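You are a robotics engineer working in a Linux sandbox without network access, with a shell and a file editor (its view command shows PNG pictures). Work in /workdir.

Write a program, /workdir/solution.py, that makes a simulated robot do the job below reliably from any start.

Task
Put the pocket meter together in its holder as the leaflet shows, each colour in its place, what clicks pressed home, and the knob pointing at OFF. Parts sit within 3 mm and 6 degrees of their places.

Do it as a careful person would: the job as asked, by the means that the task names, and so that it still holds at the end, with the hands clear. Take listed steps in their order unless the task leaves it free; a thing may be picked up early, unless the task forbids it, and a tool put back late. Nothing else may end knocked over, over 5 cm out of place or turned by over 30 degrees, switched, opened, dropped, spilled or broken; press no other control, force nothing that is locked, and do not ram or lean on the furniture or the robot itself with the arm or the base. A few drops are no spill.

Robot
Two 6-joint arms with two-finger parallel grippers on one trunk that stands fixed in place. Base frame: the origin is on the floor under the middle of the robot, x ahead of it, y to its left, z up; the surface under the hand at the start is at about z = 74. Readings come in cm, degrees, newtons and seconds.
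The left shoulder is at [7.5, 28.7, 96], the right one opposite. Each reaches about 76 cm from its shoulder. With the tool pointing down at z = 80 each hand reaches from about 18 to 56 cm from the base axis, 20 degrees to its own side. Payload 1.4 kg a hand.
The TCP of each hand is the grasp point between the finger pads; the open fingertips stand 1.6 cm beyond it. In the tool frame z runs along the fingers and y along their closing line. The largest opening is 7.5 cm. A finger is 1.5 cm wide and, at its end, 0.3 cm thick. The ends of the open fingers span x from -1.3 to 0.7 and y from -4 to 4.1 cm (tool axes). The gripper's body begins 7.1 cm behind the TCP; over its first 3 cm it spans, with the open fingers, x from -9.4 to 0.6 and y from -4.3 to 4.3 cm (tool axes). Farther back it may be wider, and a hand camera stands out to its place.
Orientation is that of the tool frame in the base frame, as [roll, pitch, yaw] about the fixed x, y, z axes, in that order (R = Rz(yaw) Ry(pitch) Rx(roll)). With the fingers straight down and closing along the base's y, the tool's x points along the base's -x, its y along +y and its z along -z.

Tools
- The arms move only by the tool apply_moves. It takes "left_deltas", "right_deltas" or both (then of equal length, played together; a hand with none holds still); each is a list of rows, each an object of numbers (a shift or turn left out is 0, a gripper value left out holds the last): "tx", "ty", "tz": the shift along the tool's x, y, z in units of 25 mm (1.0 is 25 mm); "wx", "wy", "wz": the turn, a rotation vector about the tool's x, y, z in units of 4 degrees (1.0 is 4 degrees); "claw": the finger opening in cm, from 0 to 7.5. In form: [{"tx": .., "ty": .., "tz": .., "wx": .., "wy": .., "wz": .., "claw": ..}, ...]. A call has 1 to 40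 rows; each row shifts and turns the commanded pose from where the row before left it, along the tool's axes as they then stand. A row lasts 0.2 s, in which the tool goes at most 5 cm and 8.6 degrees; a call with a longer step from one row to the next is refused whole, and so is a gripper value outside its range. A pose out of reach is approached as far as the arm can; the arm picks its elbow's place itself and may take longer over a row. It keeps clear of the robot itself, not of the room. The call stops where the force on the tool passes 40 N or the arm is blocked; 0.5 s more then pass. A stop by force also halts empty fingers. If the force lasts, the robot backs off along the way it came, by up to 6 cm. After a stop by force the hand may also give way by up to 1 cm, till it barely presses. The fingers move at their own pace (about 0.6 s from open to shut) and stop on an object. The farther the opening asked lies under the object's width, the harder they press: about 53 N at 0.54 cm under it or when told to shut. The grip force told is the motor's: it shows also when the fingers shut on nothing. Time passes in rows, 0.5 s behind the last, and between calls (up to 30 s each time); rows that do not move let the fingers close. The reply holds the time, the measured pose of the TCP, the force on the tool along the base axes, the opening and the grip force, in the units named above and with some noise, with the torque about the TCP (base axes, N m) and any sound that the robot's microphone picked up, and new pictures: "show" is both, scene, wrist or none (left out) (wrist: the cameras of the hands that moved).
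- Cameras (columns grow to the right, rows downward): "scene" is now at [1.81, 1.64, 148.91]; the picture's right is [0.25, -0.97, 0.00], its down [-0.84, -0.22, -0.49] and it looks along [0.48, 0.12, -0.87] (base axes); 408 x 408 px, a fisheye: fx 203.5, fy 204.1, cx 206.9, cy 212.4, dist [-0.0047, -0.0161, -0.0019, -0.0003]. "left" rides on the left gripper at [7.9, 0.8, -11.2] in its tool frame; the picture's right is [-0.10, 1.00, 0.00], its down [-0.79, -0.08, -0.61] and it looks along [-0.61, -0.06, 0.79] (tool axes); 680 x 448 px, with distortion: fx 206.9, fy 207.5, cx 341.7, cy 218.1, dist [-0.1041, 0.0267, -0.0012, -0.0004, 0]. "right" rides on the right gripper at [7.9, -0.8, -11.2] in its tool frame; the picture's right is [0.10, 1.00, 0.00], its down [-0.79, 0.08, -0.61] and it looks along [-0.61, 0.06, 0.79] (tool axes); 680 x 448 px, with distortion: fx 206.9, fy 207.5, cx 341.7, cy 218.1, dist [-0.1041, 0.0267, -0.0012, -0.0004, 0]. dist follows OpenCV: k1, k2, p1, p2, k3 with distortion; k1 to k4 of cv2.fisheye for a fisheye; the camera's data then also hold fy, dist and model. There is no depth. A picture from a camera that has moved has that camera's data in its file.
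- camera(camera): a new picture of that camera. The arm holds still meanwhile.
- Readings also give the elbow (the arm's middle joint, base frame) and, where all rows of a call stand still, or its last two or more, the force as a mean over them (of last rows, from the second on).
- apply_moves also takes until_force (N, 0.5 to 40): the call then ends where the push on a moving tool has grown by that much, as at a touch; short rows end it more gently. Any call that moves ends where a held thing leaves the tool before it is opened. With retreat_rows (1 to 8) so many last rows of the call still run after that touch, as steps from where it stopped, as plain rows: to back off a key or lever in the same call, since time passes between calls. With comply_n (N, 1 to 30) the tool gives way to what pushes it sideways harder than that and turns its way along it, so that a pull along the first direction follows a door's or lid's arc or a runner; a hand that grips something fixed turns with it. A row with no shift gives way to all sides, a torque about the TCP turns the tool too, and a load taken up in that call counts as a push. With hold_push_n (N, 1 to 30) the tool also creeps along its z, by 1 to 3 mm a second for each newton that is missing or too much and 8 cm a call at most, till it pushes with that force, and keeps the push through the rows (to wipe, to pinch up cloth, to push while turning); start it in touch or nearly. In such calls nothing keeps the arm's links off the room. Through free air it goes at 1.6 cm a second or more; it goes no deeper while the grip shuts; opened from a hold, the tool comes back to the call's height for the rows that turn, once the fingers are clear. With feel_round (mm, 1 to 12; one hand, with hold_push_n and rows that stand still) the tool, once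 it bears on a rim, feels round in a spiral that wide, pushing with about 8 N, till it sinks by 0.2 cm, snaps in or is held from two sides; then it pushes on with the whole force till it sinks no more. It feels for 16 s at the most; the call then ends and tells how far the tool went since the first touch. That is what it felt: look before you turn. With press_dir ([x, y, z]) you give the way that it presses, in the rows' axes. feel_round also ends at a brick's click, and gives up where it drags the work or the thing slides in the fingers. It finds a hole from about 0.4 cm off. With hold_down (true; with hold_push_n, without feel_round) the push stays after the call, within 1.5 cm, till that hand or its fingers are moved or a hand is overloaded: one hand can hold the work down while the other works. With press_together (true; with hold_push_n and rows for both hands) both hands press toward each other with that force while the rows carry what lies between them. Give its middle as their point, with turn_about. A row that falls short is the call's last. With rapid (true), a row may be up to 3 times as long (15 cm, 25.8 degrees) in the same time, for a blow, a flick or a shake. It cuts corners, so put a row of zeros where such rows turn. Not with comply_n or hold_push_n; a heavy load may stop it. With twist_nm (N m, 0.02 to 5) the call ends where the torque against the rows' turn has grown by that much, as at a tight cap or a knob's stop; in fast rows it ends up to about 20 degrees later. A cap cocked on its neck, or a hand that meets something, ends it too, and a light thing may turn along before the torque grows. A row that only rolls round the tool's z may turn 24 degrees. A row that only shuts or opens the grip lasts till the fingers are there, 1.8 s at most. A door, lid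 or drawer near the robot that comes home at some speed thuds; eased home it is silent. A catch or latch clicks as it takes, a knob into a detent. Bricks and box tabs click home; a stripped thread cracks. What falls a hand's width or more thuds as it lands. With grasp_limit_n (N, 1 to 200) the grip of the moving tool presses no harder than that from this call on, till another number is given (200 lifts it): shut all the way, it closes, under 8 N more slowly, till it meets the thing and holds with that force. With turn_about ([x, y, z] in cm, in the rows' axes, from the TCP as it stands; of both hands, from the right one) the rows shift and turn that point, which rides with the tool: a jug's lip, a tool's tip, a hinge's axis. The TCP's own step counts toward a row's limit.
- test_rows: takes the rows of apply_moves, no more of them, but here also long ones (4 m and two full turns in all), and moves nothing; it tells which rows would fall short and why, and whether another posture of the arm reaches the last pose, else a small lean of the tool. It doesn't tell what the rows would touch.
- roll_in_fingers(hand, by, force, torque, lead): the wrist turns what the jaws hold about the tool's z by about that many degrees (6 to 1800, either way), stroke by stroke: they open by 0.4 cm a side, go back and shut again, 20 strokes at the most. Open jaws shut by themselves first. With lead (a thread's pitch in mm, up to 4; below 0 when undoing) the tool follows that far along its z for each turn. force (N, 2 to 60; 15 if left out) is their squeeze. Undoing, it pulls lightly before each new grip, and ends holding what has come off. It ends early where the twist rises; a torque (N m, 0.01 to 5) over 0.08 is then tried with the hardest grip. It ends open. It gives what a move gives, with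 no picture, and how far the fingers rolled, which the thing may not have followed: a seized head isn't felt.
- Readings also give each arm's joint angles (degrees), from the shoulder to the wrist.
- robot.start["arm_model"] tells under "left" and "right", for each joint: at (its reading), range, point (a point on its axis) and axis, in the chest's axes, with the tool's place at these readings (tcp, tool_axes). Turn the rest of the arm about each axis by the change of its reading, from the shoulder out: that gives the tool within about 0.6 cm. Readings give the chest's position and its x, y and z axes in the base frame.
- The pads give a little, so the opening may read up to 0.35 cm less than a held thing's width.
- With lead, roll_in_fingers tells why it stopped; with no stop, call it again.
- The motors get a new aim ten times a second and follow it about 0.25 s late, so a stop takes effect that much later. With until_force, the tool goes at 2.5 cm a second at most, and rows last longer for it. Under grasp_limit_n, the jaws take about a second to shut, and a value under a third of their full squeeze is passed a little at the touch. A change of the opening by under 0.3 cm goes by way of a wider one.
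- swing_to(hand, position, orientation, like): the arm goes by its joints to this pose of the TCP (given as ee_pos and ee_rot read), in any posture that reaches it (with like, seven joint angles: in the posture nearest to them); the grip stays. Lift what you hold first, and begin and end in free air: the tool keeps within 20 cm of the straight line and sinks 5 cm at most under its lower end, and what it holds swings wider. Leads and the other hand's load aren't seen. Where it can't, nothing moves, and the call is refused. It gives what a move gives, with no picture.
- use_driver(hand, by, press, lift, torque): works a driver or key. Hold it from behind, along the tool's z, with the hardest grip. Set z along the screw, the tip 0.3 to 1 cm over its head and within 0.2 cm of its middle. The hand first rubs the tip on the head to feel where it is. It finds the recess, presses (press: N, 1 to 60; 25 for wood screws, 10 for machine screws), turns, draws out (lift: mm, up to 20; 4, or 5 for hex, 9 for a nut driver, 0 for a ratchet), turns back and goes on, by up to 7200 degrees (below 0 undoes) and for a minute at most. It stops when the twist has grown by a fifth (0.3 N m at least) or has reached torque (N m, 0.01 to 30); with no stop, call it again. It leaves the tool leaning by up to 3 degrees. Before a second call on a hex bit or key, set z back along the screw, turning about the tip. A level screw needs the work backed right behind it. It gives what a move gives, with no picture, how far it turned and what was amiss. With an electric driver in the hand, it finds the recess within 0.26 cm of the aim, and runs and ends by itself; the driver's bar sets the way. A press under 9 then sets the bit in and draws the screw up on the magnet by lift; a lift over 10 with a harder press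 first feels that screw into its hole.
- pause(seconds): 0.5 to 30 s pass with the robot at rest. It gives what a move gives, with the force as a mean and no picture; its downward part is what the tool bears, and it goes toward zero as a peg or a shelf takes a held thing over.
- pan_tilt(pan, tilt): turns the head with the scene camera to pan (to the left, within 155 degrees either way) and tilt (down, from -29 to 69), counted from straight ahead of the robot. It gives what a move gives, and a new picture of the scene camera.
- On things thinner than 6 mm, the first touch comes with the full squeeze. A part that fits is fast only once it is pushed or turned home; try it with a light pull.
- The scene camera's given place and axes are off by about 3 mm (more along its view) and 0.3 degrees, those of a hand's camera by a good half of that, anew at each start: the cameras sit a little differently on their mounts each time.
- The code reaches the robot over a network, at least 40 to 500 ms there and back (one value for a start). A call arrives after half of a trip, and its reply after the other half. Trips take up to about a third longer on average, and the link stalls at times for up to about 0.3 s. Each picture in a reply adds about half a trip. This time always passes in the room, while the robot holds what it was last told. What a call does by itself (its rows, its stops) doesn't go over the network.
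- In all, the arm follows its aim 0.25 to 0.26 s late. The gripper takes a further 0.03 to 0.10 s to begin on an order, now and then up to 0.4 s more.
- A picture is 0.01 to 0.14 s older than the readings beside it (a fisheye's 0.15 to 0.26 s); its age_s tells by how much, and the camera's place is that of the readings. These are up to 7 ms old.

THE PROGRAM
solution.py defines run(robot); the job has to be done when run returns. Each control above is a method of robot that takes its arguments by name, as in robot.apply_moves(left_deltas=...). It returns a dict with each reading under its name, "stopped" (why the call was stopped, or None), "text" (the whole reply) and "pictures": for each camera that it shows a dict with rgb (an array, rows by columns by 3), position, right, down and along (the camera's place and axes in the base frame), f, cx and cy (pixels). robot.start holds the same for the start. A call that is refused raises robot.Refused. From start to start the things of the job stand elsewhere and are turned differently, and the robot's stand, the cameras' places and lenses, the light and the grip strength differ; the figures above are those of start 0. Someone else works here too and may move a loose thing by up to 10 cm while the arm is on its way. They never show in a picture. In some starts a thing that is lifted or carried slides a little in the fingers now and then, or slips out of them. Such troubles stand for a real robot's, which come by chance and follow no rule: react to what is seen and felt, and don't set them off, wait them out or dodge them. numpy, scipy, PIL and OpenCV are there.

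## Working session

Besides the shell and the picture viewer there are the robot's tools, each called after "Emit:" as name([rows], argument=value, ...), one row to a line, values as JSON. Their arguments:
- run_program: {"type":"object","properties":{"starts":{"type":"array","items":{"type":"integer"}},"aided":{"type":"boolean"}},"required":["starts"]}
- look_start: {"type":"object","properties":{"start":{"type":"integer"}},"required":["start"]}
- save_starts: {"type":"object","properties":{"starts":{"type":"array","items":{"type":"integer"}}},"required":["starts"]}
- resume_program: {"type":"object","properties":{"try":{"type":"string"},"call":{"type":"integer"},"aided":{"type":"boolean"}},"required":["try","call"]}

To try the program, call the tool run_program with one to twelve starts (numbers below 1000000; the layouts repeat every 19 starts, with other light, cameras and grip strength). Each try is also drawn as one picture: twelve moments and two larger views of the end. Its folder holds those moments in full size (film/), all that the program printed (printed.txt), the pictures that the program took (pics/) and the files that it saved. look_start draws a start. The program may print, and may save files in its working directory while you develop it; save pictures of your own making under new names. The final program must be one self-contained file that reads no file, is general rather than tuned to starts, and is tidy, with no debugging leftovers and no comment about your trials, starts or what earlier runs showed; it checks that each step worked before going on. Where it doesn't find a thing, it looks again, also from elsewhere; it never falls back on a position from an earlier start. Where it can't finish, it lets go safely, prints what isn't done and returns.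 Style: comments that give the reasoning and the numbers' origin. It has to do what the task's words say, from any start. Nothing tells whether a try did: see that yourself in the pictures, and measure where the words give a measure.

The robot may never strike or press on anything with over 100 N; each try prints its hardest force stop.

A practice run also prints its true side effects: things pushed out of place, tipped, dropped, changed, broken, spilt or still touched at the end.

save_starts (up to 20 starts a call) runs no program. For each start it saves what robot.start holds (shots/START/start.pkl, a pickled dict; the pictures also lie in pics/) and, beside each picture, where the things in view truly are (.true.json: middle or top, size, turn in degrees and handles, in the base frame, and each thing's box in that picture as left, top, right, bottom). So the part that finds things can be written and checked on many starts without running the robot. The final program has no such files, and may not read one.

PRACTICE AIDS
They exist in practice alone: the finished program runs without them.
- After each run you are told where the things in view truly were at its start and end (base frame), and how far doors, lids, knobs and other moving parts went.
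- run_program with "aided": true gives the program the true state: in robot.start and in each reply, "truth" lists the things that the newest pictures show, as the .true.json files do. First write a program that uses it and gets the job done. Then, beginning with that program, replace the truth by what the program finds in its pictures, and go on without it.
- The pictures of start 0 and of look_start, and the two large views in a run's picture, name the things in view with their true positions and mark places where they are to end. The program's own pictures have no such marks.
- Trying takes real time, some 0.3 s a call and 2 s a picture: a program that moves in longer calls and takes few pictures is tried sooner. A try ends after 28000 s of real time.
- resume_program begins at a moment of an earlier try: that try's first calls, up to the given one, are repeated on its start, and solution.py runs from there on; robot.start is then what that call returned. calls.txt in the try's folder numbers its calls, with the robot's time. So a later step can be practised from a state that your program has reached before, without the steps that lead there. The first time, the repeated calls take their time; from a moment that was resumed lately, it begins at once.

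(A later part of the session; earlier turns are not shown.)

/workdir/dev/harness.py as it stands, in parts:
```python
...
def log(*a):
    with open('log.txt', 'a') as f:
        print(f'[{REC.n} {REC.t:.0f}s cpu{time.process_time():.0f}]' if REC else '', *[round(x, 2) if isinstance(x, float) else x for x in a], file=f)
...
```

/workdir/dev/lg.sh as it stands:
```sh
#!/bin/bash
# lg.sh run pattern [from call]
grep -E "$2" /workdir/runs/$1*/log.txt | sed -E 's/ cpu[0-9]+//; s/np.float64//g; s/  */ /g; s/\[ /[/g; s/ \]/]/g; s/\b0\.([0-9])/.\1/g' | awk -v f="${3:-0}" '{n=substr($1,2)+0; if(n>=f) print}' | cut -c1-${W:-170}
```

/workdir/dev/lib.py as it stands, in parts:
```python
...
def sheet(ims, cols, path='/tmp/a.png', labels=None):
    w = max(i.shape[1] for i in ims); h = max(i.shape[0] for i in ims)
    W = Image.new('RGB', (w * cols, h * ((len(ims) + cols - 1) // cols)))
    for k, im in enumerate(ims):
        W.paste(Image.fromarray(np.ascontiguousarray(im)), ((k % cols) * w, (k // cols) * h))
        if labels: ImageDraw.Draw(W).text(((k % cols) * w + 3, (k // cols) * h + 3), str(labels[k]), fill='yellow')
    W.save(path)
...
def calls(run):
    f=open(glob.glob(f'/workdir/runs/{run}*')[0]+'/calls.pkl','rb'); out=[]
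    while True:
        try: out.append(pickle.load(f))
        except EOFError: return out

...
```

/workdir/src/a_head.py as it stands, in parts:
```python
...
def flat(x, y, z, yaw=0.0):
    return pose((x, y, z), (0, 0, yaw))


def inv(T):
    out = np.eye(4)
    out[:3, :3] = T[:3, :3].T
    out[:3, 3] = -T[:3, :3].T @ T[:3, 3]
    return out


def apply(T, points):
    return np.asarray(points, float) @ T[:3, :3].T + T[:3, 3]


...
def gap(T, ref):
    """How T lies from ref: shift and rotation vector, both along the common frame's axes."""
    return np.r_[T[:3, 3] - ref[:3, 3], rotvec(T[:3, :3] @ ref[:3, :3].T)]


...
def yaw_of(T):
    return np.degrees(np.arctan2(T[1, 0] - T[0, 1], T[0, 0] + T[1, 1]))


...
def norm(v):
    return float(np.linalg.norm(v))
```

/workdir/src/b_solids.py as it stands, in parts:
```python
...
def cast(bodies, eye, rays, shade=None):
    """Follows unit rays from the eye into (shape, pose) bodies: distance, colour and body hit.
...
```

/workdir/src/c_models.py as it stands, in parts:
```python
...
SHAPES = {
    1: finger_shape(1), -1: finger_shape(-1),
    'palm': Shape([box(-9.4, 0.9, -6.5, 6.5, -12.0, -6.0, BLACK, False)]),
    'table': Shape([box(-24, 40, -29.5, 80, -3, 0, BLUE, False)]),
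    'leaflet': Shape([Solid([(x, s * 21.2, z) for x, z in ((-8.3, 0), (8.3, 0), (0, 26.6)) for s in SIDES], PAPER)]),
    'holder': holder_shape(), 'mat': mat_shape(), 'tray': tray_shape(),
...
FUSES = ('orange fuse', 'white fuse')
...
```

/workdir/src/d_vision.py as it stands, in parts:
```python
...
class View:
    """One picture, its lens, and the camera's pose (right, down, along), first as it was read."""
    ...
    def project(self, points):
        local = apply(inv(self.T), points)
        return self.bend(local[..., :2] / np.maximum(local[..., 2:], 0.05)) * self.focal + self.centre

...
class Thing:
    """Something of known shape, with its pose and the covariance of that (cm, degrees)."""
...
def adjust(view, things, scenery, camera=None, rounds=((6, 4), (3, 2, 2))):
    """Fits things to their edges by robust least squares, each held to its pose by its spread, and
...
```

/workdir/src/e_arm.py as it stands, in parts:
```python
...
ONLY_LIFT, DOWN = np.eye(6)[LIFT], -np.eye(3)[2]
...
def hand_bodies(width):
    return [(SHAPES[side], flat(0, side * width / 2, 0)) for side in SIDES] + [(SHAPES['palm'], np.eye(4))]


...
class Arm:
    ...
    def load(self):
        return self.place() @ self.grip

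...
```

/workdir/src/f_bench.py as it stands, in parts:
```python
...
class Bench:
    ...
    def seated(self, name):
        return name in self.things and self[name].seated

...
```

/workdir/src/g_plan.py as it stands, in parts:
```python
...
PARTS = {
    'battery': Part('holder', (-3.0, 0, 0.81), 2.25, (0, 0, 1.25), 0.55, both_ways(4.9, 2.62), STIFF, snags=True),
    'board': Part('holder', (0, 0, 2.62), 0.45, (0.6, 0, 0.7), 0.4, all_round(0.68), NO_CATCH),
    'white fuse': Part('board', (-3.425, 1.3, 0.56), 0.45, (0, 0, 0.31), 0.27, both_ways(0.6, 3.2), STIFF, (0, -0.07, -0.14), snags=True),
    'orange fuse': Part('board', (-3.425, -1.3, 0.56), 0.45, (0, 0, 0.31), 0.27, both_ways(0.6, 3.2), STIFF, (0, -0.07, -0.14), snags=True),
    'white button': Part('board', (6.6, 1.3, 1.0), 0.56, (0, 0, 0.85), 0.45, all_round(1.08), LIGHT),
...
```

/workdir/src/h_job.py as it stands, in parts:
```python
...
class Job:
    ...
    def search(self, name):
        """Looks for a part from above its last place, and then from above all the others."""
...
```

```bash
cd /workdir && W=190 dev/lg.sh 034_start255 'press|  in|SEAT|height|EXTRA|PLAN|shut|load|grip' 60 | head -50; cat dev/odd.py | head -50
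```

```text
[61 152s] load .72 [-0. 0. -0. -.07 .03 -.07] .71 [0. 0. -0. -.17 .06 -.03] 
[62 156s] in [-.04 0. -.09 .25 .34 .02] [-4.7, 2.1, 2.4] .77 False
[63 156s] load .67 [.01 0. -.01 .05 -.23 -.08] .67 [.01 0. -.03 .18 -.41 -.12] 
[63 156s] height .07
[66 162s] SEAT board False .82 643 [-0. -.02 .08 -.05 .16 -.14] .82 [-.02 -.02 .11 -.09 .33 -.18]
[66 162s] PLAN white fuse True ('left', (5.3), 'yaw', 5, 0, 'lean', 30, 1.0, 0, array([50.1, 9.1, 77.3]))
[75 183s] shut .47 .6 55.2
[76 183s] grip slip [.06 0. .05 -0. -.14 0.] fit [-.11 -.01 .01 -.1 .89 -.09] dz [.12 0. .01 -.26 .82 .12]
[79 191s] load .68 [-.01 0. 0. 0. .05 0.] .69 [-.02 0. -.03 .15 -.67 .26] 
[81 195s] load .59 [-0. -0. -0. -.08 .03 -.12] .69 [-.03 .01 -.05 -.57 -1.72 -1.] 
[82 200s] in [-.1 .04 .11 .4 .29 -.35] [-3.5, 2.1, 5.3] .53 False
[83 202s] press7 [-.23 -0. -.05 .28 .63 -.49] [-.5, .0, 9.9] .53 False
[84 202s] load .53 [-0. -0. 0. -.02 .01 -.03] .61 [-.05 .01 -.08 -.32 .03 -.64] 
[84 202s] height .21
[85 206s] press12 [-.36 .01 -.28 .37 1.01 -.29] [-1.3, .9, 14.3] .53 False
[86 208s] press17 [-.51 .05 -.61 .45 1.38 -.34] [.3, -.1, 19.9] .53 False
[87 210s] press22 [-.79 .19 -.88 .7 1.86 -.34] [-.8, .1, 23.7] .53 False
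[91 216s] SEAT white fuse False .74 81 [-.03 -.01 -.04 0. 0. .48] .75 [-.03 -.02 -.07 .22 1.24 1.33]
[91 216s] PLAN white fuse True ('left', (4.6), 'yaw', 1, 1, 'lean', 16, 1.0, -.07, array([50.1, 9.1, 77.2]))
[98 232s] shut .52 .6 28.8
[99 232s] grip slip [-.01 0. -0. 0. -.01 0.] fit [-.15 -0. -0. -.01 .57 .01] dz [.15 -.02 .07 -.01 .57 .12]
[100 235s] press7 [-.04 -.02 -.19 -0. 1.02 .92] [-2.0, .4, 8.6] .52 False
[101 237s] press12 [-.1 .01 -.33 .09 1.22 .93] [-3.0, 1.2, 13.5] .52 False
[102 239s] press17 [-.15 .03 -.44 .12 1.27 .92] [1.0, -.6, 19.8] .52 False
[103 241s] press22 [-.37 .13 -.67 .32 1.72 .93] [-.3, -.1, 24.5] .52 False
[107 247s] SEAT white fuse False .63 96 [.03 -.01 .02 .01 .03 .51] .72 [.03 -.04 -.22 -.01 5.69 .73]
[107 247s] PLAN orange fuse True ('left', (5.3), 'yaw', 4, 0, 'lean', 30, 1.0, 0, array([50.1, 6.5, 77.3]))
[115 265s] shut .48 .6 26.1
[116 265s] grip slip [-0. 0. 0. -0. -.41 0.] fit [-.05 -0. .01 .02 .36 .06] dz [.04 -.05 0. -.09 .35 -.04]
[119 272s] load .56 [-.01 -0. 0. .03 .07 .06] .61 [-.02 -0. -.03 -.24 .91 -.42] 
[121 276s] load .61 [-0. -.01 -0. -.13 .02 -.2] .61 [-.02 -0. -.04 -.29 .14 -.48] 
[122 280s] in [-0. -.05 .12 .22 .26 .02] [-3.3, 2.4, 5.2] .48 False
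[123 282s] press7 [-.13 -.08 -.1 .14 .63 -.11] [.3, .9, 7.6] .48 False
[124 282s] load .36 [0. -0. -0. -.01 0. -.01] .45 [.01 0. .02 -.81 -.16 -1.42] 
[124 282s] height .12
[125 286s] EXTRA {'heard': 'snap'}
[125 286s] press12 [-.25 .01 -.47 .32 .99 -.08] [-.8, 1.5, 13.4] .48 True
[129 291s] SEAT orange fuse True .69 87 [-.03 .01 -.04 -0. .04 .18] .71 [-.04 .01 -.06 -.09 .38 .2]
[129 291s] PLAN white button True ('left', (2.6), 'yaw', 315, 345, 'lean', 30, 1.0, 0, array([60.2, 9.1, 77.7]))
[138 311s] shut .97 1.08 30.0
[139 311s] grip slip [.02 -0. .07 0. -.05 -0.] fit [-.07 0. 0. .02 .27 -.01] dz [.12 0. .04 .21 .16 -0.]
[142 319s] load .72 [-.02 -0. 0. 0. .05 -.01] .79 [-.03 -.01 -.05 -.03 .07 -.08] 
[144 323s] load .85 [-.01 -0. 0. -0. .02 -.01] .85 [-.01 -0. -.02 -.06 .05 -.17] 
[146 326s] load .85 [-0. -0. 0. -0. .01 -0.] .87 [-.01 -.01 -.01 -.07 .04 -.14] 
[147 330s] EXTRA {'heard': 'snap'}
[147 330s] in [.07 -.04 -.3 .26 .28 .26] [-7.9, 3.3, 4.0] .97 True
[150 334s] SEAT white button True .87 82 [-.01 .01 -.01 -.03 .03 -0.] .89 [-.06 .03 .01 -.1 .93 .04]
[150 334s] PLAN black button True ('left', (3.3), 'yaw', 315, 330, 'lean', 30, 1.0, 0, array([60.2, 6.5, 77.7]))
[157 351s] shut 1.03 1.08 27.5
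[158 351s] grip slip [.13 0. .04 0. .05 -0.] fit [-.12 -0. .02 -.03 .36 .01] dz [.04 -.09 0. .44 .18 -.06]
# odd.py RUN : only what went otherwise than plainly
import glob,re,sys
def sq(s): return re.sub(r'\b0\.(\d)',r'.\1',re.sub(r' +',' ',s).replace('[ ','[').replace(' ]',']'))
for d in sorted(glob.glob(f'/workdir/runs/{sys.argv[1]}*')):
    L=open(d+'/log.txt').read().splitlines(); eps=[]
    for l in L:
        if not l.startswith("["): continue
        n=l.split()[0][1:]
        m=re.search(r"PLAN (.*?) (True|False) \('(.).*?\(([\d.]+)\).*'lean', (-?\d+)",l)
        if m: eps.append(dict(part=m[1],final=m[2]=='True',head=f'{m[1]}@{n} {m[3]}{m[5]}'+'>'*(m[2]!='True'),ev=[],odd=False)); continue
        if not eps: continue
        e=eps[-1]
        m=re.search(r"\] +(in|press\d+) \[(.*?)\].* (True|False)",l)
        if m: e['ev'].append(f"{m[1].replace('press','p')}({10*float(m[2].split()[2]):.1f})"+'*'*(m[3]=='True'))
        m=re.search(r"height (\S+)",l)
        if m: e['ev'].append(f'h{10*float(m[1]):.1f}')
        if 'SLID' in l: m=re.search(r'load (\S+) \[.*?\] (\S+) (\[.*?\])',sq(l)); e['ev'].append(f'SLID{n}:{m[1]}>{m[2]}{m[3]}'); e['odd']=True
        m=re.search(r'(INTERRUPTED|NOT SEATED|BACK|CAME ALONG|RESTORE|REFUSED|STOPPED|Traceback|TUMBLE).*',l)
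        if m: e['ev'].append('<'+sq(m[0])[:70]+'>'); e['odd']=True
        m=re.search(r"'heard': '(.*?)'",l)
        if m and m[1]!='snap': e['ev'].append(f'heard{n}:'+m[1]); e['odd']=True
        if m and 'snap' in m[1]: e['snap']=True
        m=re.search(r"\] find (.*?) (nothing|merit.*?\])",sq(l))
        if m: e['ev'].append(f'find{n}:{m[1]} {m[2]}')
    print('==',d.split('start')[1])
    for i,e in enumerate(eps):
        s=' '.join(e['ev']); click=e['part'] not in('board','rotor','display')
        if e['odd'] or s.count('in(')!=1 or (e['final'] and click and not e.get('snap')) or 'p3' in s or 'find' in s: print('  ',e['head'],s[:400])
```

```bash
cd /workdir && cat > dev/heard.py <<'EOF'
# heard.py : per part, in how many runs no snap was heard at all
import glob,re,collections,sys
tot=collections.Counter(); miss=collections.defaultdict(list)
for d in sorted(glob.glob('/workdir/runs/0*')):
    if int(d.split('/')[-1][:3])<int(sys.argv[1]): continue
    try: L=open(d+'/log.txt').read().splitlines()
    except: continue
    part=None; first={}; seated={}
    for l in L:
        m=re.search(r"PLAN (.*?) (True|False) \('",l)
        if m: part=m[1]
        if "'heard'" in l and 'snap' in l and part: first[part]=first.get(part,0)+1
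        m=re.search(r"\] SEAT (.*?) (True|False)",l)
        if m and m[1]==part: seated.setdefault(part,m[2])
    for p,s in seated.items():
        if p in('board','rotor','display'): continue
        tot[p]+=1
        if s=='False': miss[p].append(d.split('/')[-1].replace('_start','/')+('' if first.get(p) else '!'))
for p in tot: print(p,tot[p],miss[p])
EOF
python dev/heard.py 24; python - <<'EOF'
import pickle
f=open('/workdir/runs/034_start255/calls.pkl','rb')
while True:
    try: n,name,kw,r=pickle.load(f)
    except EOFError: break
    if n in (85,86,87,125): print(n,r['text'][:900],'\n')
EOF
```

```text
battery 51 ['030/187!']
white fuse 50 ['024/137', '030/186!', '031/205', '033/235!', '034/255!']
orange fuse 49 ['026/155!', '032/209', '032/213']
white button 46 []
black button 45 ['026/158!']
front shell 42 ['033/232']
knob 39 ['032/210', '033/229']
black collar 39 ['030/189', '034/270']
red collar 39 ['030/187']
85 t: 206.0
left_ee_pos: [49.24, 9.12, 78.81]
left_ee_rot: [177.6, 29.9, 173.9]
left_contact_force: [-1.3, 0.9, 14.3]
left_mean force: [-0.79, 0.7, 14.63]
left_wrist_torque: [0.03, 0.09, 0.0]
left_gripper_width: 0.53
left_grip_force: 28.4
left_joint angles: [28.6, 41.7, 0.0, 95.0, 16.2, 103.2, 19.9]
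left_elbow: [23.03, 20.64, 115.55]
right_ee_pos: [23.71, -47.77, 98.1]
right_ee_rot: [-178.7, 0.1, 133.7]
right_contact_force: [-0.6, 0.2, -0.4]
right_mean force: [0.24, -0.26, 0.0]
right_wrist_torque: [-0.02, -0.01, 0.01]
right_gripper_width: 7.5
right_grip_force: 0.0
right_joint angles: [-44.5, 4.9, 0.0, 99.3, 75.8, 91.3, 1.8]
right_elbow: [8.95, -33.09, 122.21]
left joints allow a turn about the tool's z of: [140.0, -100.0]
chest position: [-0.02, -0.01, 96.0]
chest axes: [[1.0, 0.0, 0.0002], [0.0, 1.0, 0.0], [-0.0002, 0.0, 1.0]]
head pan, tilt: [12.0, 60.1] 

86 t: 208.1
left_ee_pos: [49.12, 9.2, 78.49]
left_ee_rot: [177.6, 29.5, 173.9]
left_contact_force: [0.3, -0.1, 19.9]
left_mean force: [-0.31, 0.16, 19.55]
left_wrist_torque: [0.03, 0.01, 0.02]
left_gripper_width: 0.53
left_grip_force: 28.6
left_joint angles: [28.5, 42.0, 0.0, 95.1, 16.1, 103.1, 19.9]
left_elbow: [23.26, 20.38, 115.46]
right_ee_pos: [23.71, -47.77, 98.11]
right_ee_rot: [-178.7, 0.1, 133.7]
right_contact_force: [0.2, -0.3, -0.6]
right_mean force: [0.21, -0.09, -0.19]
right_wrist_torque: [0.0, -0.01, 0.02]
right_gripper_width: 7.5
right_grip_force: 0.0
right_joint angles: [-44.5, 4.9, 0.0, 99.3, 75.8, 91.3, 1.8]
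right_elbow: [8.95, -33.09, 122.21]
left joints allow a turn about the tool's z of: [140.0, -100.0]
chest position: [-0.03, -0.01, 96.0]
chest axes: [[1.0, 0.0, 0.0003], [0.0, 1.0, 0.0001], [-0.0003, -0.0001, 1.0]]
head pan, tilt: [12.0, 60.1] 

87 t: 210.2
left_ee_pos: [48.85, 9.3, 78.22]
left_ee_rot: [177.4, 29.0, 173.8]
left_contact_force: [-0.8, 0.1, 23.7]
left_mean force: [-0.47, 0.5, 23.58]
left_wrist_torque: [-0.01, -0.04, 0.03]
left_gripper_width: 0.53
left_grip_force: 28.9
left_joint angles: [28.5, 42.2, 0.0, 95.5, 16.2, 103.1, 19.9]
left_elbow: [23.26, 20.38, 115.46]
right_ee_pos: [23.71, -47.77, 98.11]
right_ee_rot: [-178.7, 0.1, 133.7]
right_contact_force: [0.1, 0.2, 0.1]
right_mean force: [0.31, -0.18, 0.13]
right_wrist_torque: [0.01, 0.03, 0.03]
right_gripper_width: 7.5
right_grip_force: 0.0
right_joint angles: [-44.5, 4.9, 0.0, 99.3, 75.8, 91.3, 1.8]
right_elbow: [8.95, -33.09, 122.21]
left joints allow a turn about the tool's z of: [140.0, -100.0]
chest position: [-0.03, -0.02, 96.0]
chest axes: [[1.0, 0.0, 0.0004], [0.0, 1.0, 0.0001], [-0.0004, -0.0001, 1.0]]
head pan, tilt: [12.0, 60.1] 

125 t: 285.6
left_ee_pos: [49.39, 6.45, 78.59]
left_ee_rot: [177.7, 29.0, 174.8]
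left_contact_force: [-0.8, 1.5, 13.4]
left_mean force: [-0.61, 0.48, 13.04]
left_wrist_torque: [0.02, -0.04, 0.0]
left_gripper_width: 0.48
left_grip_force: 26.3
left_joint angles: [31.3, 45.3, 0.0, 88.5, 20.7, 104.4, 23.4]
left_elbow: [23.53, 19.17, 114.52]
right_ee_pos: [23.71, -47.77, 98.11]
right_ee_rot: [-178.7, 0.2, 133.7]
right_contact_force: [0.0, -0.1, 0.7]
right_mean force: [0.21, 0.07, -0.15]
right_wrist_torque: [0.02, 0.0, 0.01]
right_gripper_width: 7.5
right_grip_force: 0.0
right_joint angles: [-44.5, 4.8, 0.0, 99.3, 75.8, 91.3, 1.8]
right_elbow: [8.95, -33.09, 122.21]
left joints allow a turn about the tool's z of: [140.0, -90.0]
chest position: [-0.02, -0.01, 96.0]
chest axes: [[1.0, 0.0, 0.0002], [0.0, 1.0, 0.0], [-0.0002, 0.0, 1.0]]
head pan, tilt: [12.0, 60.1]
heard: snap 
```

```bash
cd /workdir && export OMP_NUM_THREADS=1 OPENBLAS_NUM_THREADS=1 && python dev/zoom.py 034_start255 340 250 50 84 91 96 107 121 129 && cat dev/zoom.py | head -20
```

```text
# zoom.py RUN x y z half n... : crops round a world point (as read), upright
exec(open('/workdir/dev/lib.py').read())
run=sys.argv[1]; p=pictures(run); cx,cy,half=map(int,sys.argv[2:5]); ns=[int(a) for a in sys.argv[5:]]; ims=[]
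for n in ns:
    im=p[n][1]['rgb'][::-1,::-1][cy-half:cy+half,cx-half:cx+half]; ims.append(cv2.resize(im,(450,450),interpolation=cv2.INTER_CUBIC))
sheet(ims,min(3,len(ims)),labels=ns)
```

View /tmp/a.png

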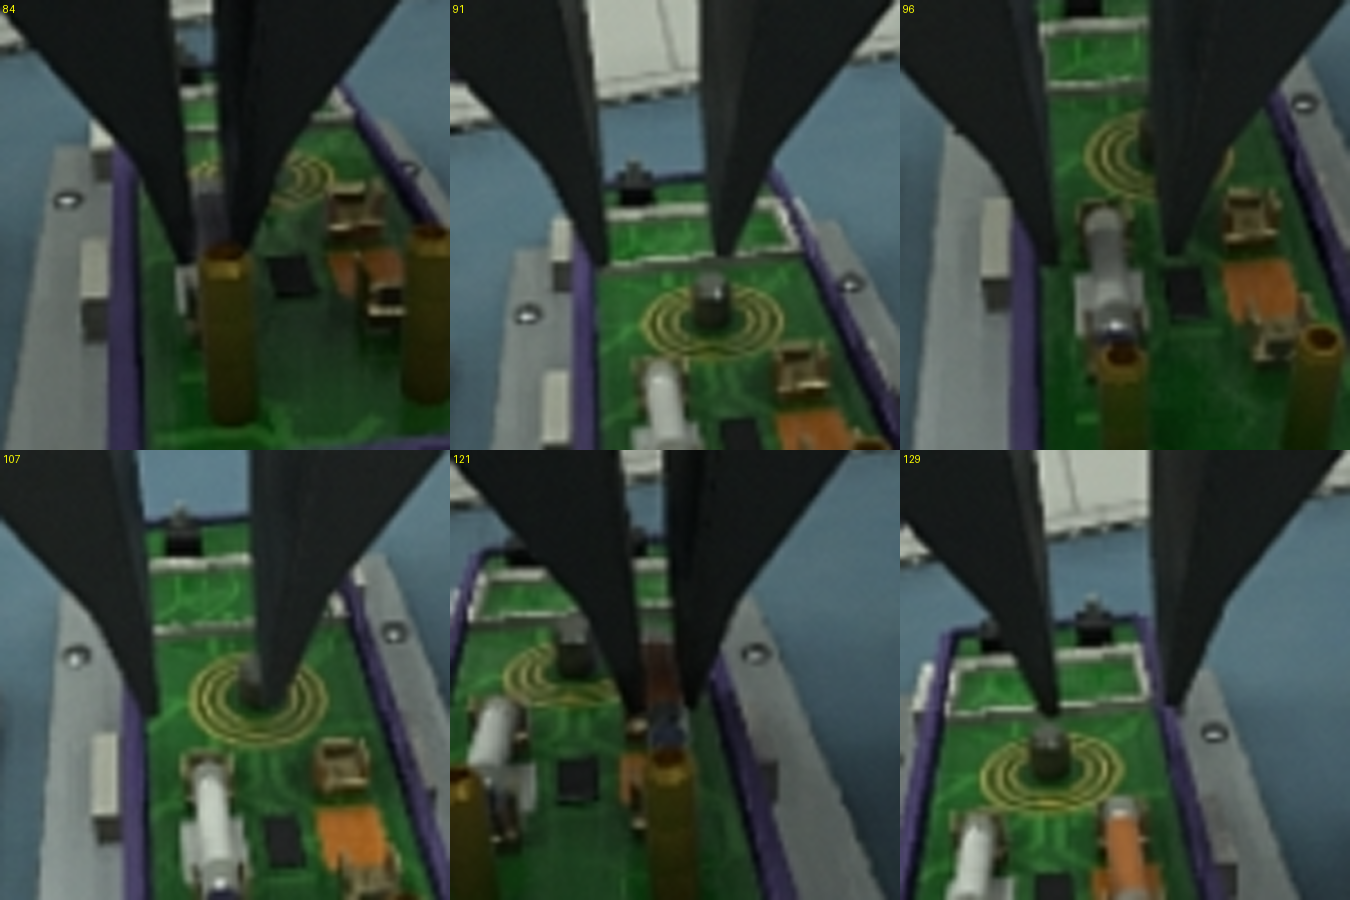

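```bash
cd /workdir && cat dev/replay.py; cat dev/lib.py | head -60
```

```text
# replay.py RUN : runs the present sources on the recorded replies; saves what each look saw
exec(open('/workdir/dev/lib.py').read())
import copy
run=sys.argv[1]; cs=calls(run); P=pictures(run); d=glob.glob(f'/workdir/runs/{run}*')[0]
class Fake:
    Refused=ValueError
    def __init__(s):
        s.start=cs[0][3]; s.n=0; s.t=0
        for c in ('left','right','scene'): s.start['pictures'][c]=loadpic(f'{d}/pics/000_{c}.png')
    def __getattr__(s,name):
        def call(**kw):
            s.n+=1; n,nm,k,r=cs[s.n]; assert nm==name and n<int(os.environ.get('UPTO',9999)),(n,nm,name)
            if n in P: r['pictures']={P[n][0]:P[n][1]}
            return r
        return call
REC=Fake(); out={}
def log(*a):
    t=' '.join(str(round(x,2) if isinstance(x,float) else x) for x in a)
    if len(sys.argv)>2 and re.search(sys.argv[2],t) and REC.n>=int((sys.argv+[0])[3]): print(REC.n,re.sub(' +',' ',t).replace('0.','.')[:170])
look=Bench.look
def mylook(self,arm,push=0):
    v=look(self,arm,push)
    if v: out[REC.n]=dict(side=arm.side,motors=arm.motors,angles=arm.angles,push=push,errors=arm.errors,T=v.T,rgb=v.rgb.clip(0,255).astype(np.uint8),pic={k:x for k,x in P[REC.n][1].items() if k!='rgb'},mount=arm.mount,width=arm.width,held=arm.held and arm.held.name,grip=arm.grip,things={k:(t.T,t.seated) for k,t in self.things.items()})
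    return v
Bench.look=mylook
try:
    job=Job(REC); job.survey()
    for name in PARTS: job.fit(name)
except Exception as e: print(repr(e))
pickle.dump(out,open(f'/tmp/looks_{run}.pkl','wb')); print(run,len(out))
import glob, pickle, json, sys
import os
for f in sorted(glob.glob(os.environ.get('SRC','/workdir/src')+'/[a-z]_*.py')): exec(compile(open(f).read(), f, 'exec'))
np.set_printoptions(suppress=True, linewidth=200, precision=3)
from PIL import Image, ImageDraw
def loadpic(path):
    p = json.load(open(path[:-4] + '.json')); p['rgb'] = np.array(Image.open(path).convert('RGB')); return p
def render(view, bodies, crop=None, ss=1):
    h, w = view.rgb.shape[:2]; l, t, r, b = crop or (0, 0, w, h)
    u, v = np.meshgrid(l + (np.arange((r - l) * ss) + .5) / ss - .5, t + (np.arange((b - t) * ss) + .5) / ss - .5)
    c = cast(bodies, view.T[:3, 3], view.rays(np.stack([u, v], -1)))[1]
    return np.nan_to_num(c).reshape(*u.shape, 3).clip(0, 255).astype(np.uint8)
def overlay(view, bodies, indices, crop=None, sc=3, spacing=2.5):
    h, w = view.rgb.shape[:2]; l, t, r, b = crop or (0, 0, w, h)
    im = cv2.warpAffine(view.rgb.astype(np.uint8), np.array([[sc, 0, (.5 - l) * sc - .5], [0, sc, (.5 - t) * sc - .5]]), ((r - l) * sc, (b - t) * sc), flags=cv2.INTER_CUBIC)
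    for i in indices:
        tr = Trace(view, bodies, i); tr.measure(bodies[i][1], 2); m = tr.misses(bodies[i][1])
        for p, wt, mm in zip(tr.pixels, tr.weight, m):
            q = ((p - [l, t] + .5) * sc - .5) * 16
            cv2.circle(im, (int(q[0]), int(q[1])), 14, (0, 255, 0) if wt > .3 and abs(mm) < .6 else (255, 255, 0) if wt > .3 else (255, 0, 0), -1, cv2.LINE_AA, 4)
    return im[::-1, ::-1] if not view.fisheye else im
def sheet(ims, cols, path='/tmp/a.png', labels=None):
    w = max(i.shape[1] for i in ims); h = max(i.shape[0] for i in ims)
    W = Image.new('RGB', (w * cols, h * ((len(ims) + cols - 1) // cols)))
    for k, im in enumerate(ims):
        W.paste(Image.fromarray(np.ascontiguousarray(im)), ((k % cols) * w, (k // cols) * h))
        if labels: ImageDraw.Draw(W).text(((k % cols) * w + 3, (k // cols) * h + 3), str(labels[k]), fill='yellow')
    W.save(path)
def ortho(view, T, xr, yr, z, ppc=60, grid=True):
    """top view of plane z in frame T: X up, Y left"""
    xs = np.arange(xr[1], xr[0], -1 / ppc); ys = np.arange(yr[1], yr[0], -1 / ppc)
    Y, X = np.meshgrid(ys, xs)
    px = view.project(apply(T, np.stack([X, Y, np.full_like(X, z)], -1)))
    im = cv2.remap(view.rgb, px.astype(np.float32), None, cv2.INTER_CUBIC).clip(0, 255).astype(np.uint8)
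    if grid:
        for x in range(int(np.ceil(xr[0])), int(xr[1]) + 1):
            for y in range(int(np.ceil(yr[0])), int(yr[1]) + 1):
                cv2.drawMarker(im, (int(round((yr[1] - y) * ppc)), int(round((xr[1] - x) * ppc))), (0, 255, 255) if x and y else (255, 0, 0), cv2.MARKER_CROSS, 7)
    return im
def tool(r,side):
    T=np.eye(4); T[:3,:3]=Rotation.from_euler('xyz',r[side+'_ee_rot'],degrees=True).as_matrix(); T[:3,3]=r[side+'_ee_pos']; return T
def handbodies(T,w): return [(SHAPES[s],T@flat(0,s*w/2,0)) for s in SIDES]+[(SHAPES['palm'],T)]
def mount_of(r,side):
    v=View(r['pictures'][side]); v.T=inv(tool(r,side))@v.T
    b=handbodies(np.eye(4),r[side+'_gripper_width'])+[(SHAPES['table'],pose((-20,-15,12),(180,0,0)))]
    fit_view(v,b,[0,1],(.2,.2,.2,.2,.2,.2),rounds=((6,4),(3,2,2)),spacing=2)
    return v.T
NAMES={'meter board':'board','display block':'display','switch rotor':'rotor','block battery':'battery','meter front shell':'front shell','range knob':'knob','black socket collar':'black collar','red socket collar':'red collar','parts board':'mat','meter back shell':'holder'}
def truth_poses(things):
    out={}
    for t in things:
        n=NAMES.get(t['name'],t['name'])
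        if n in SHAPES: out[n]=flat(*t['centre'][:2],74 if n in('mat','holder') else t['foot_top_z'][0],t['yaw']+90)
    return out
def start_truth(st):
    out={}
    for c in ('left','right','scene'): out.update(truth_poses(json.load(open(f'/workdir/shots/{st%19}/pics/000_{c}.true.json'))['things']))
    return out

def calls(run):
```

```bash
cd /workdir && export OMP_NUM_THREADS=1 OPENBLAS_NUM_THREADS=1 && UPTO=235 python dev/replay.py 034_start255 && cat > dev/t_fz.py <<'EOF'
# t_fz.py RUN : free fits of both fuses against the board in every later look
exec(open('/workdir/dev/lib.py').read())
L=pickle.load(open(f'/tmp/looks_{sys.argv[1]}.pkl','rb')); out={n:[] for n in FUSES}
for n,l in L.items():
    if not all(f in l['things'] and l['things'][f][1] for f in FUSES) or l['held']=='front shell' or l['things'].get('front shell',(0,1))[1]: continue
    v=View({**l['pic'],'rgb':l['rgb']}); v.T=l['T']; v.riders=[(s,inv(l['mount'])@T) for s,T in hand_bodies(l['width'])]
    th={k:Thing(k,T) for k,(T,s) in l['things'].items()}
    for f in FUSES:
        seat=th['board'].T@PARTS[f].seat
        if abs(yaw_of(inv(seat)@th[f].T))>90: seat=seat@flat(0,0,0,180)
        t=Thing(f,seat,(.1,.02,.3,.01,4,.3)); adjust(v,[t],[x for k,x in th.items() if k!=f],rounds=((4,3),(2,2)))
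        if t.points>45 and t.score>.6: out[f].append(np.r_[gap(t.T,seat)[[0,2,4]],t.score])
for f in FUSES: a=np.array(out[f]); print(f,len(a),'x z pitch score: median',np.median(a,0),'sd',a.std(0))
EOF
python dev/t_fz.py 034_start255
```

```text
AssertionError((235, 'apply_moves', 'apply_moves'))
034_start255 76
orange fuse 25 x z pitch score: median [-0.039 -0.027  0.61   0.771] sd [0.02  0.032 0.654 0.064]
white fuse 18 x z pitch score: median [-0.173  0.049  6.813  0.725] sd [0.048 0.083 2.164 0.066]
```

```bash
cd /workdir && export OMP_NUM_THREADS=1 OPENBLAS_NUM_THREADS=1 && for r in 034_start264 034_start258 034_start249; do UPTO=220 python dev/replay.py $r >/dev/null; echo $r; python dev/t_fz.py $r; done; python - <<'EOF'
exec(open('/workdir/dev/lib.py').read())
ims=[];lab=[]
for run in ('034_start255','034_start264'):
    L=pickle.load(open(f'/tmp/looks_{run}.pkl','rb')); k=0
    for n,l in L.items():
        if not all(f in l['things'] and l['things'][f][1] for f in FUSES): continue
        v=View({**l['pic'],'rgb':l['rgb']}); v.T=l['T']; c=apply(l['things']['board'][0],(-3.4,0,.8)); p=v.project(c)
        print(run,n,(v.T[:3,3]-c).round(0),p.round(0),l['held'])
EOF
```

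```text
034_start264
orange fuse 22 x z pitch score: median [ 0.031  0.104 -0.499  0.754] sd [0.023 0.024 0.616 0.078]
white fuse 22 x z pitch score: median [-0.012 -0.008  0.437  0.716] sd [0.013 0.016 0.589 0.046]
034_start258
orange fuse 24 x z pitch score: median [ 0.009 -0.017 -0.135  0.743] sd [0.031 0.017 0.963 0.031]
white fuse 22 x z pitch score: median [-0.013 -0.019  0.537  0.756] sd [0.015 0.014 0.461 0.049]
034_start249
orange fuse 21 x z pitch score: median [-0.01   0.011 -0.04   0.746] sd [0.015 0.012 0.794 0.06 ]
white fuse 23 x z pitch score: median [-0.005  0.021 -0.596  0.777] sd [0.018 0.045 1.305 0.054]
034_start255 129 [-13.  -1.  10.] [356. 154.] None
034_start255 132 [-18.  -7.  11.] [711.  28.] None
034_start255 134 [-18.  -7.   6.] [876.  78.] None
034_start255 139 [-18.  -7.   5.] [978.  96.] white button
034_start255 142 [-2.  5. 12.] [232.   8.] white button
034_start255 144 [-2.  5.  9.] [214.  34.] white button
034_start255 146 [-2.  5.  9.] [213.  34.] white button
034_start255 150 [-2.  5. 11.] [226.  22.] None
034_start255 153 [-23.  -8.  11.] [706.  77.] None
034_start255 155 [-23.  -8.   6.] [832. 137.] None
034_start255 158 [-23.  -9.   5.] [889. 152.] black button
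034_start255 161 [-1.  6. 12.] [227.  -2.] black button
034_start255 163 [-1.  6.  9.] [206.  23.] black button
034_start255 168 [-1.  6.  9.] [208.  24.] black button
034_start255 172 [-1.  6. 10.] [226.  25.] None
034_start255 175 [-14.  -3.  13.] [527.  88.] None
034_start255 177 [-14.  -3.   8.] [573. 138.] None
034_start255 181 [-14.  -3.   7.] [587. 156.] rotor
034_start255 184 [-7.  4. 13.] [320. 102.] rotor
034_start255 186 [-7.  4. 11.] [321. 130.] rotor
034_start255 188 [-7.  3. 11.] [319. 126.] rotor
034_start255 190 [-7.  4.  9.] [318. 147.] rotor
034_start255 193 [-7.  4. 12.] [319. 116.] None
034_start255 196 [-11. -22.  21.] [476. 185.] None
034_start255 200 [-12.  -8.  13.] [498. 106.] None
034_start255 202 [-12.  -8.   8.] [537. 163.] None
034_start255 205 [-12.  -8.   7.] [545. 178.] display
034_start255 208 [-4.  1. 13.] [324.  31.] display
034_start255 210 [-4.  1. 10.] [324.  66.] display
034_start255 214 [-4.  1.  9.] [328.  68.] display
034_start255 216 [-4.  1.  9.] [327.  81.] display
034_start255 219 [-5.  1. 11.] [326.  58.] None
034_start255 222 [-13.  19.  15.] [169. 190.] None
034_start255 224 [-13.  19.   9.] [142. 233.] None
034_start255 228 [-13.  19.   8.] [134. 249.] front shell
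034_start255 231 [-7.  1. 15.] [336. 118.] front shell
034_start255 233 [-7.  1. 11.] [339. 138.] front shell
034_start264 126 [-13.  -0.  11.] [353. 155.] None
034_start264 129 [-13. -10.  11.] [1155544. -931076.] None
034_start264 131 [-13. -10.   6.] [ 2.818e+13 -1.445e+13] None
034_start264 135 [-13. -10.   5.] [ 2.658e+13 -1.155e+13] white button
034_start264 138 [-1.  9. 12.] [201.  50.] white button
034_start264 140 [-1.  9.  9.] [180.  81.] white button
034_start264 144 [-1.  9. 11.] [200.  58.] None
034_start264 148 [-10. -22.  12.] [454. 196.] None
034_start264 150 [-10. -22.   6.] [463. 240.] None
034_start264 155 [-10. -22.   5.] [464. 252.] black button
034_start264 158 [-1. -9. 12.] [486.  44.] black button
034_start264 160 [-0. -8.  9.] [509.  77.] black button
034_start264 168 [-1. -8.  9.] [505.  79.] black button
034_start264 172 [-0. -8. 11.] [495.  33.] None
034_start264 175 [ -8. -15.  13.] [428. 178.] None
034_start264 177 [ -8. -16.   8.] [439. 227.] None
034_start264 180 [ -8. -16.   7.] [442. 240.] rotor
034_start264 183 [-4. -9. 13.] [389. 118.] rotor
034_start264 185 [-4. -9. 10.] [395. 148.] rotor
034_start264 188 [-4. -9. 10.] [393. 147.] rotor
034_start264 190 [-4. -9.  9.] [394. 167.] rotor
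034_start264 193 [-4. -9. 12.] [389. 129.] None
034_start264 196 [ 4. -8. 12.] [ 2.093e+12 -9.627e+12] None
034_start264 198 [ 4. -8.  6.] [ 4.071e+11 -1.175e+12] None
034_start264 202 [ 4. -8.  5.] [ 2.670e+11 -7.205e+11] display
034_start264 205 [-5. -1. 11.] [369.  44.] display
034_start264 207 [-5. -1.  8.] [358.  68.] display
034_start264 212 [-5. -1.  8.] [358.  68.] display
034_start264 214 [-5. -1.  7.] [360.  91.] display
034_start264 217 [-5. -1. 11.] [361.  40.] None
```

```bash
cd /workdir && export OMP_NUM_THREADS=1 OPENBLAS_NUM_THREADS=1 && cat > dev/t_fv.py <<'EOF'
# t_fv.py RUN n... : rectified views of the fuses, with the seat's outline beside
exec(open('/workdir/dev/lib.py').read())
L=pickle.load(open(f'/tmp/looks_{sys.argv[1]}.pkl','rb')); ims=[]; ns=[int(a) for a in sys.argv[2:]]
for n in ns:
    l=L[n]; v=View({**l['pic'],'rgb':l['rgb']}); v.T=l['T']; B=l['things']['board'][0]
    c=apply(B,(-3.4,0,.8)); e=v.T[:3,3]; z=(c-e)/norm(c-e); x=np.cross(z,-DOWN); x/=norm(x); y=np.cross(z,x)
    s=np.linspace(-2.8,2.8,330); P=c+s[None,:,None]*x+s[:,None,None]*y
    im=cv2.remap(v.rgb,v.project(P).astype(np.float32),None,cv2.INTER_CUBIC).clip(0,255).astype(np.uint8)
    b=[(SHAPES[k],T) for k,(T,sd) in l['things'].items() if k not in FUSES]+[(SHAPES[f],B@PARTS[f].seat) for f in FUSES]
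    r=(P-e).reshape(-1,3); r/=np.linalg.norm(r,axis=1)[:,None]
    ims.append((im,np.nan_to_num(cast(b,e,r)[1]).reshape(330,330,3).clip(0,255).astype(np.uint8)))
sheet([a for a,_ in ims]+[b for _,b in ims],len(ns),labels=ns*2)
EOF
python dev/t_fv.py 034_start255 144 163 190 228
```

```text
(no output)
```

View /tmp/a.png

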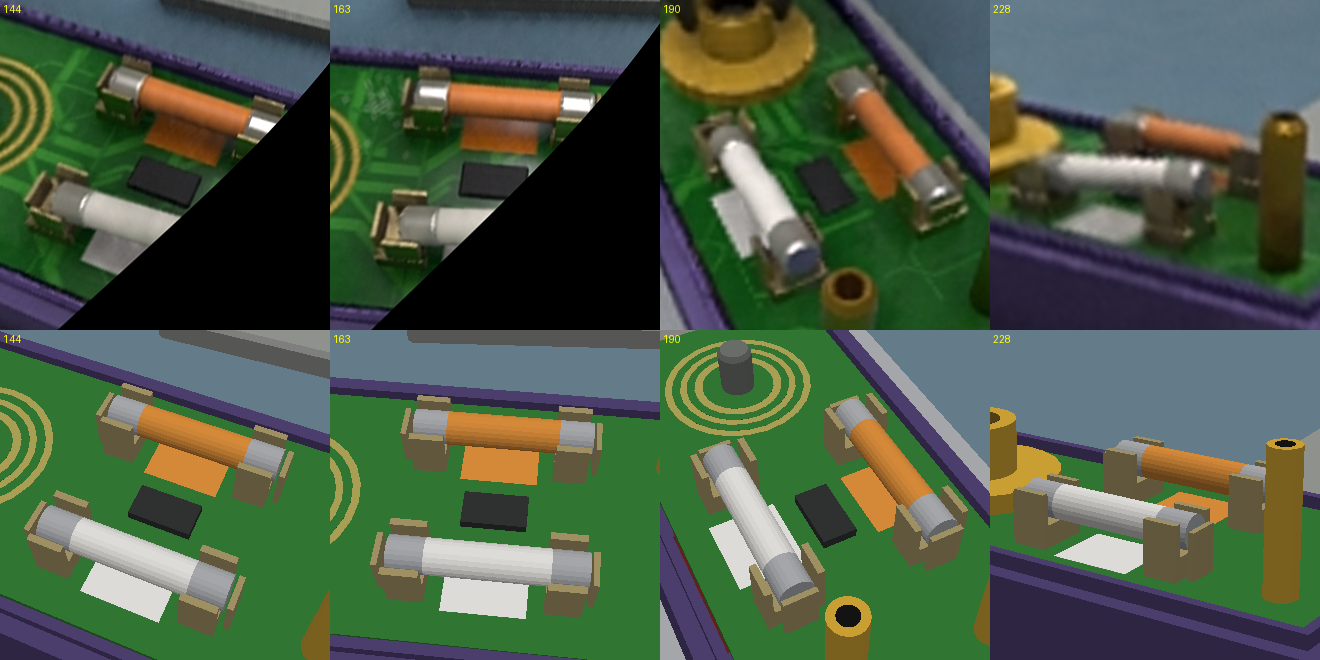

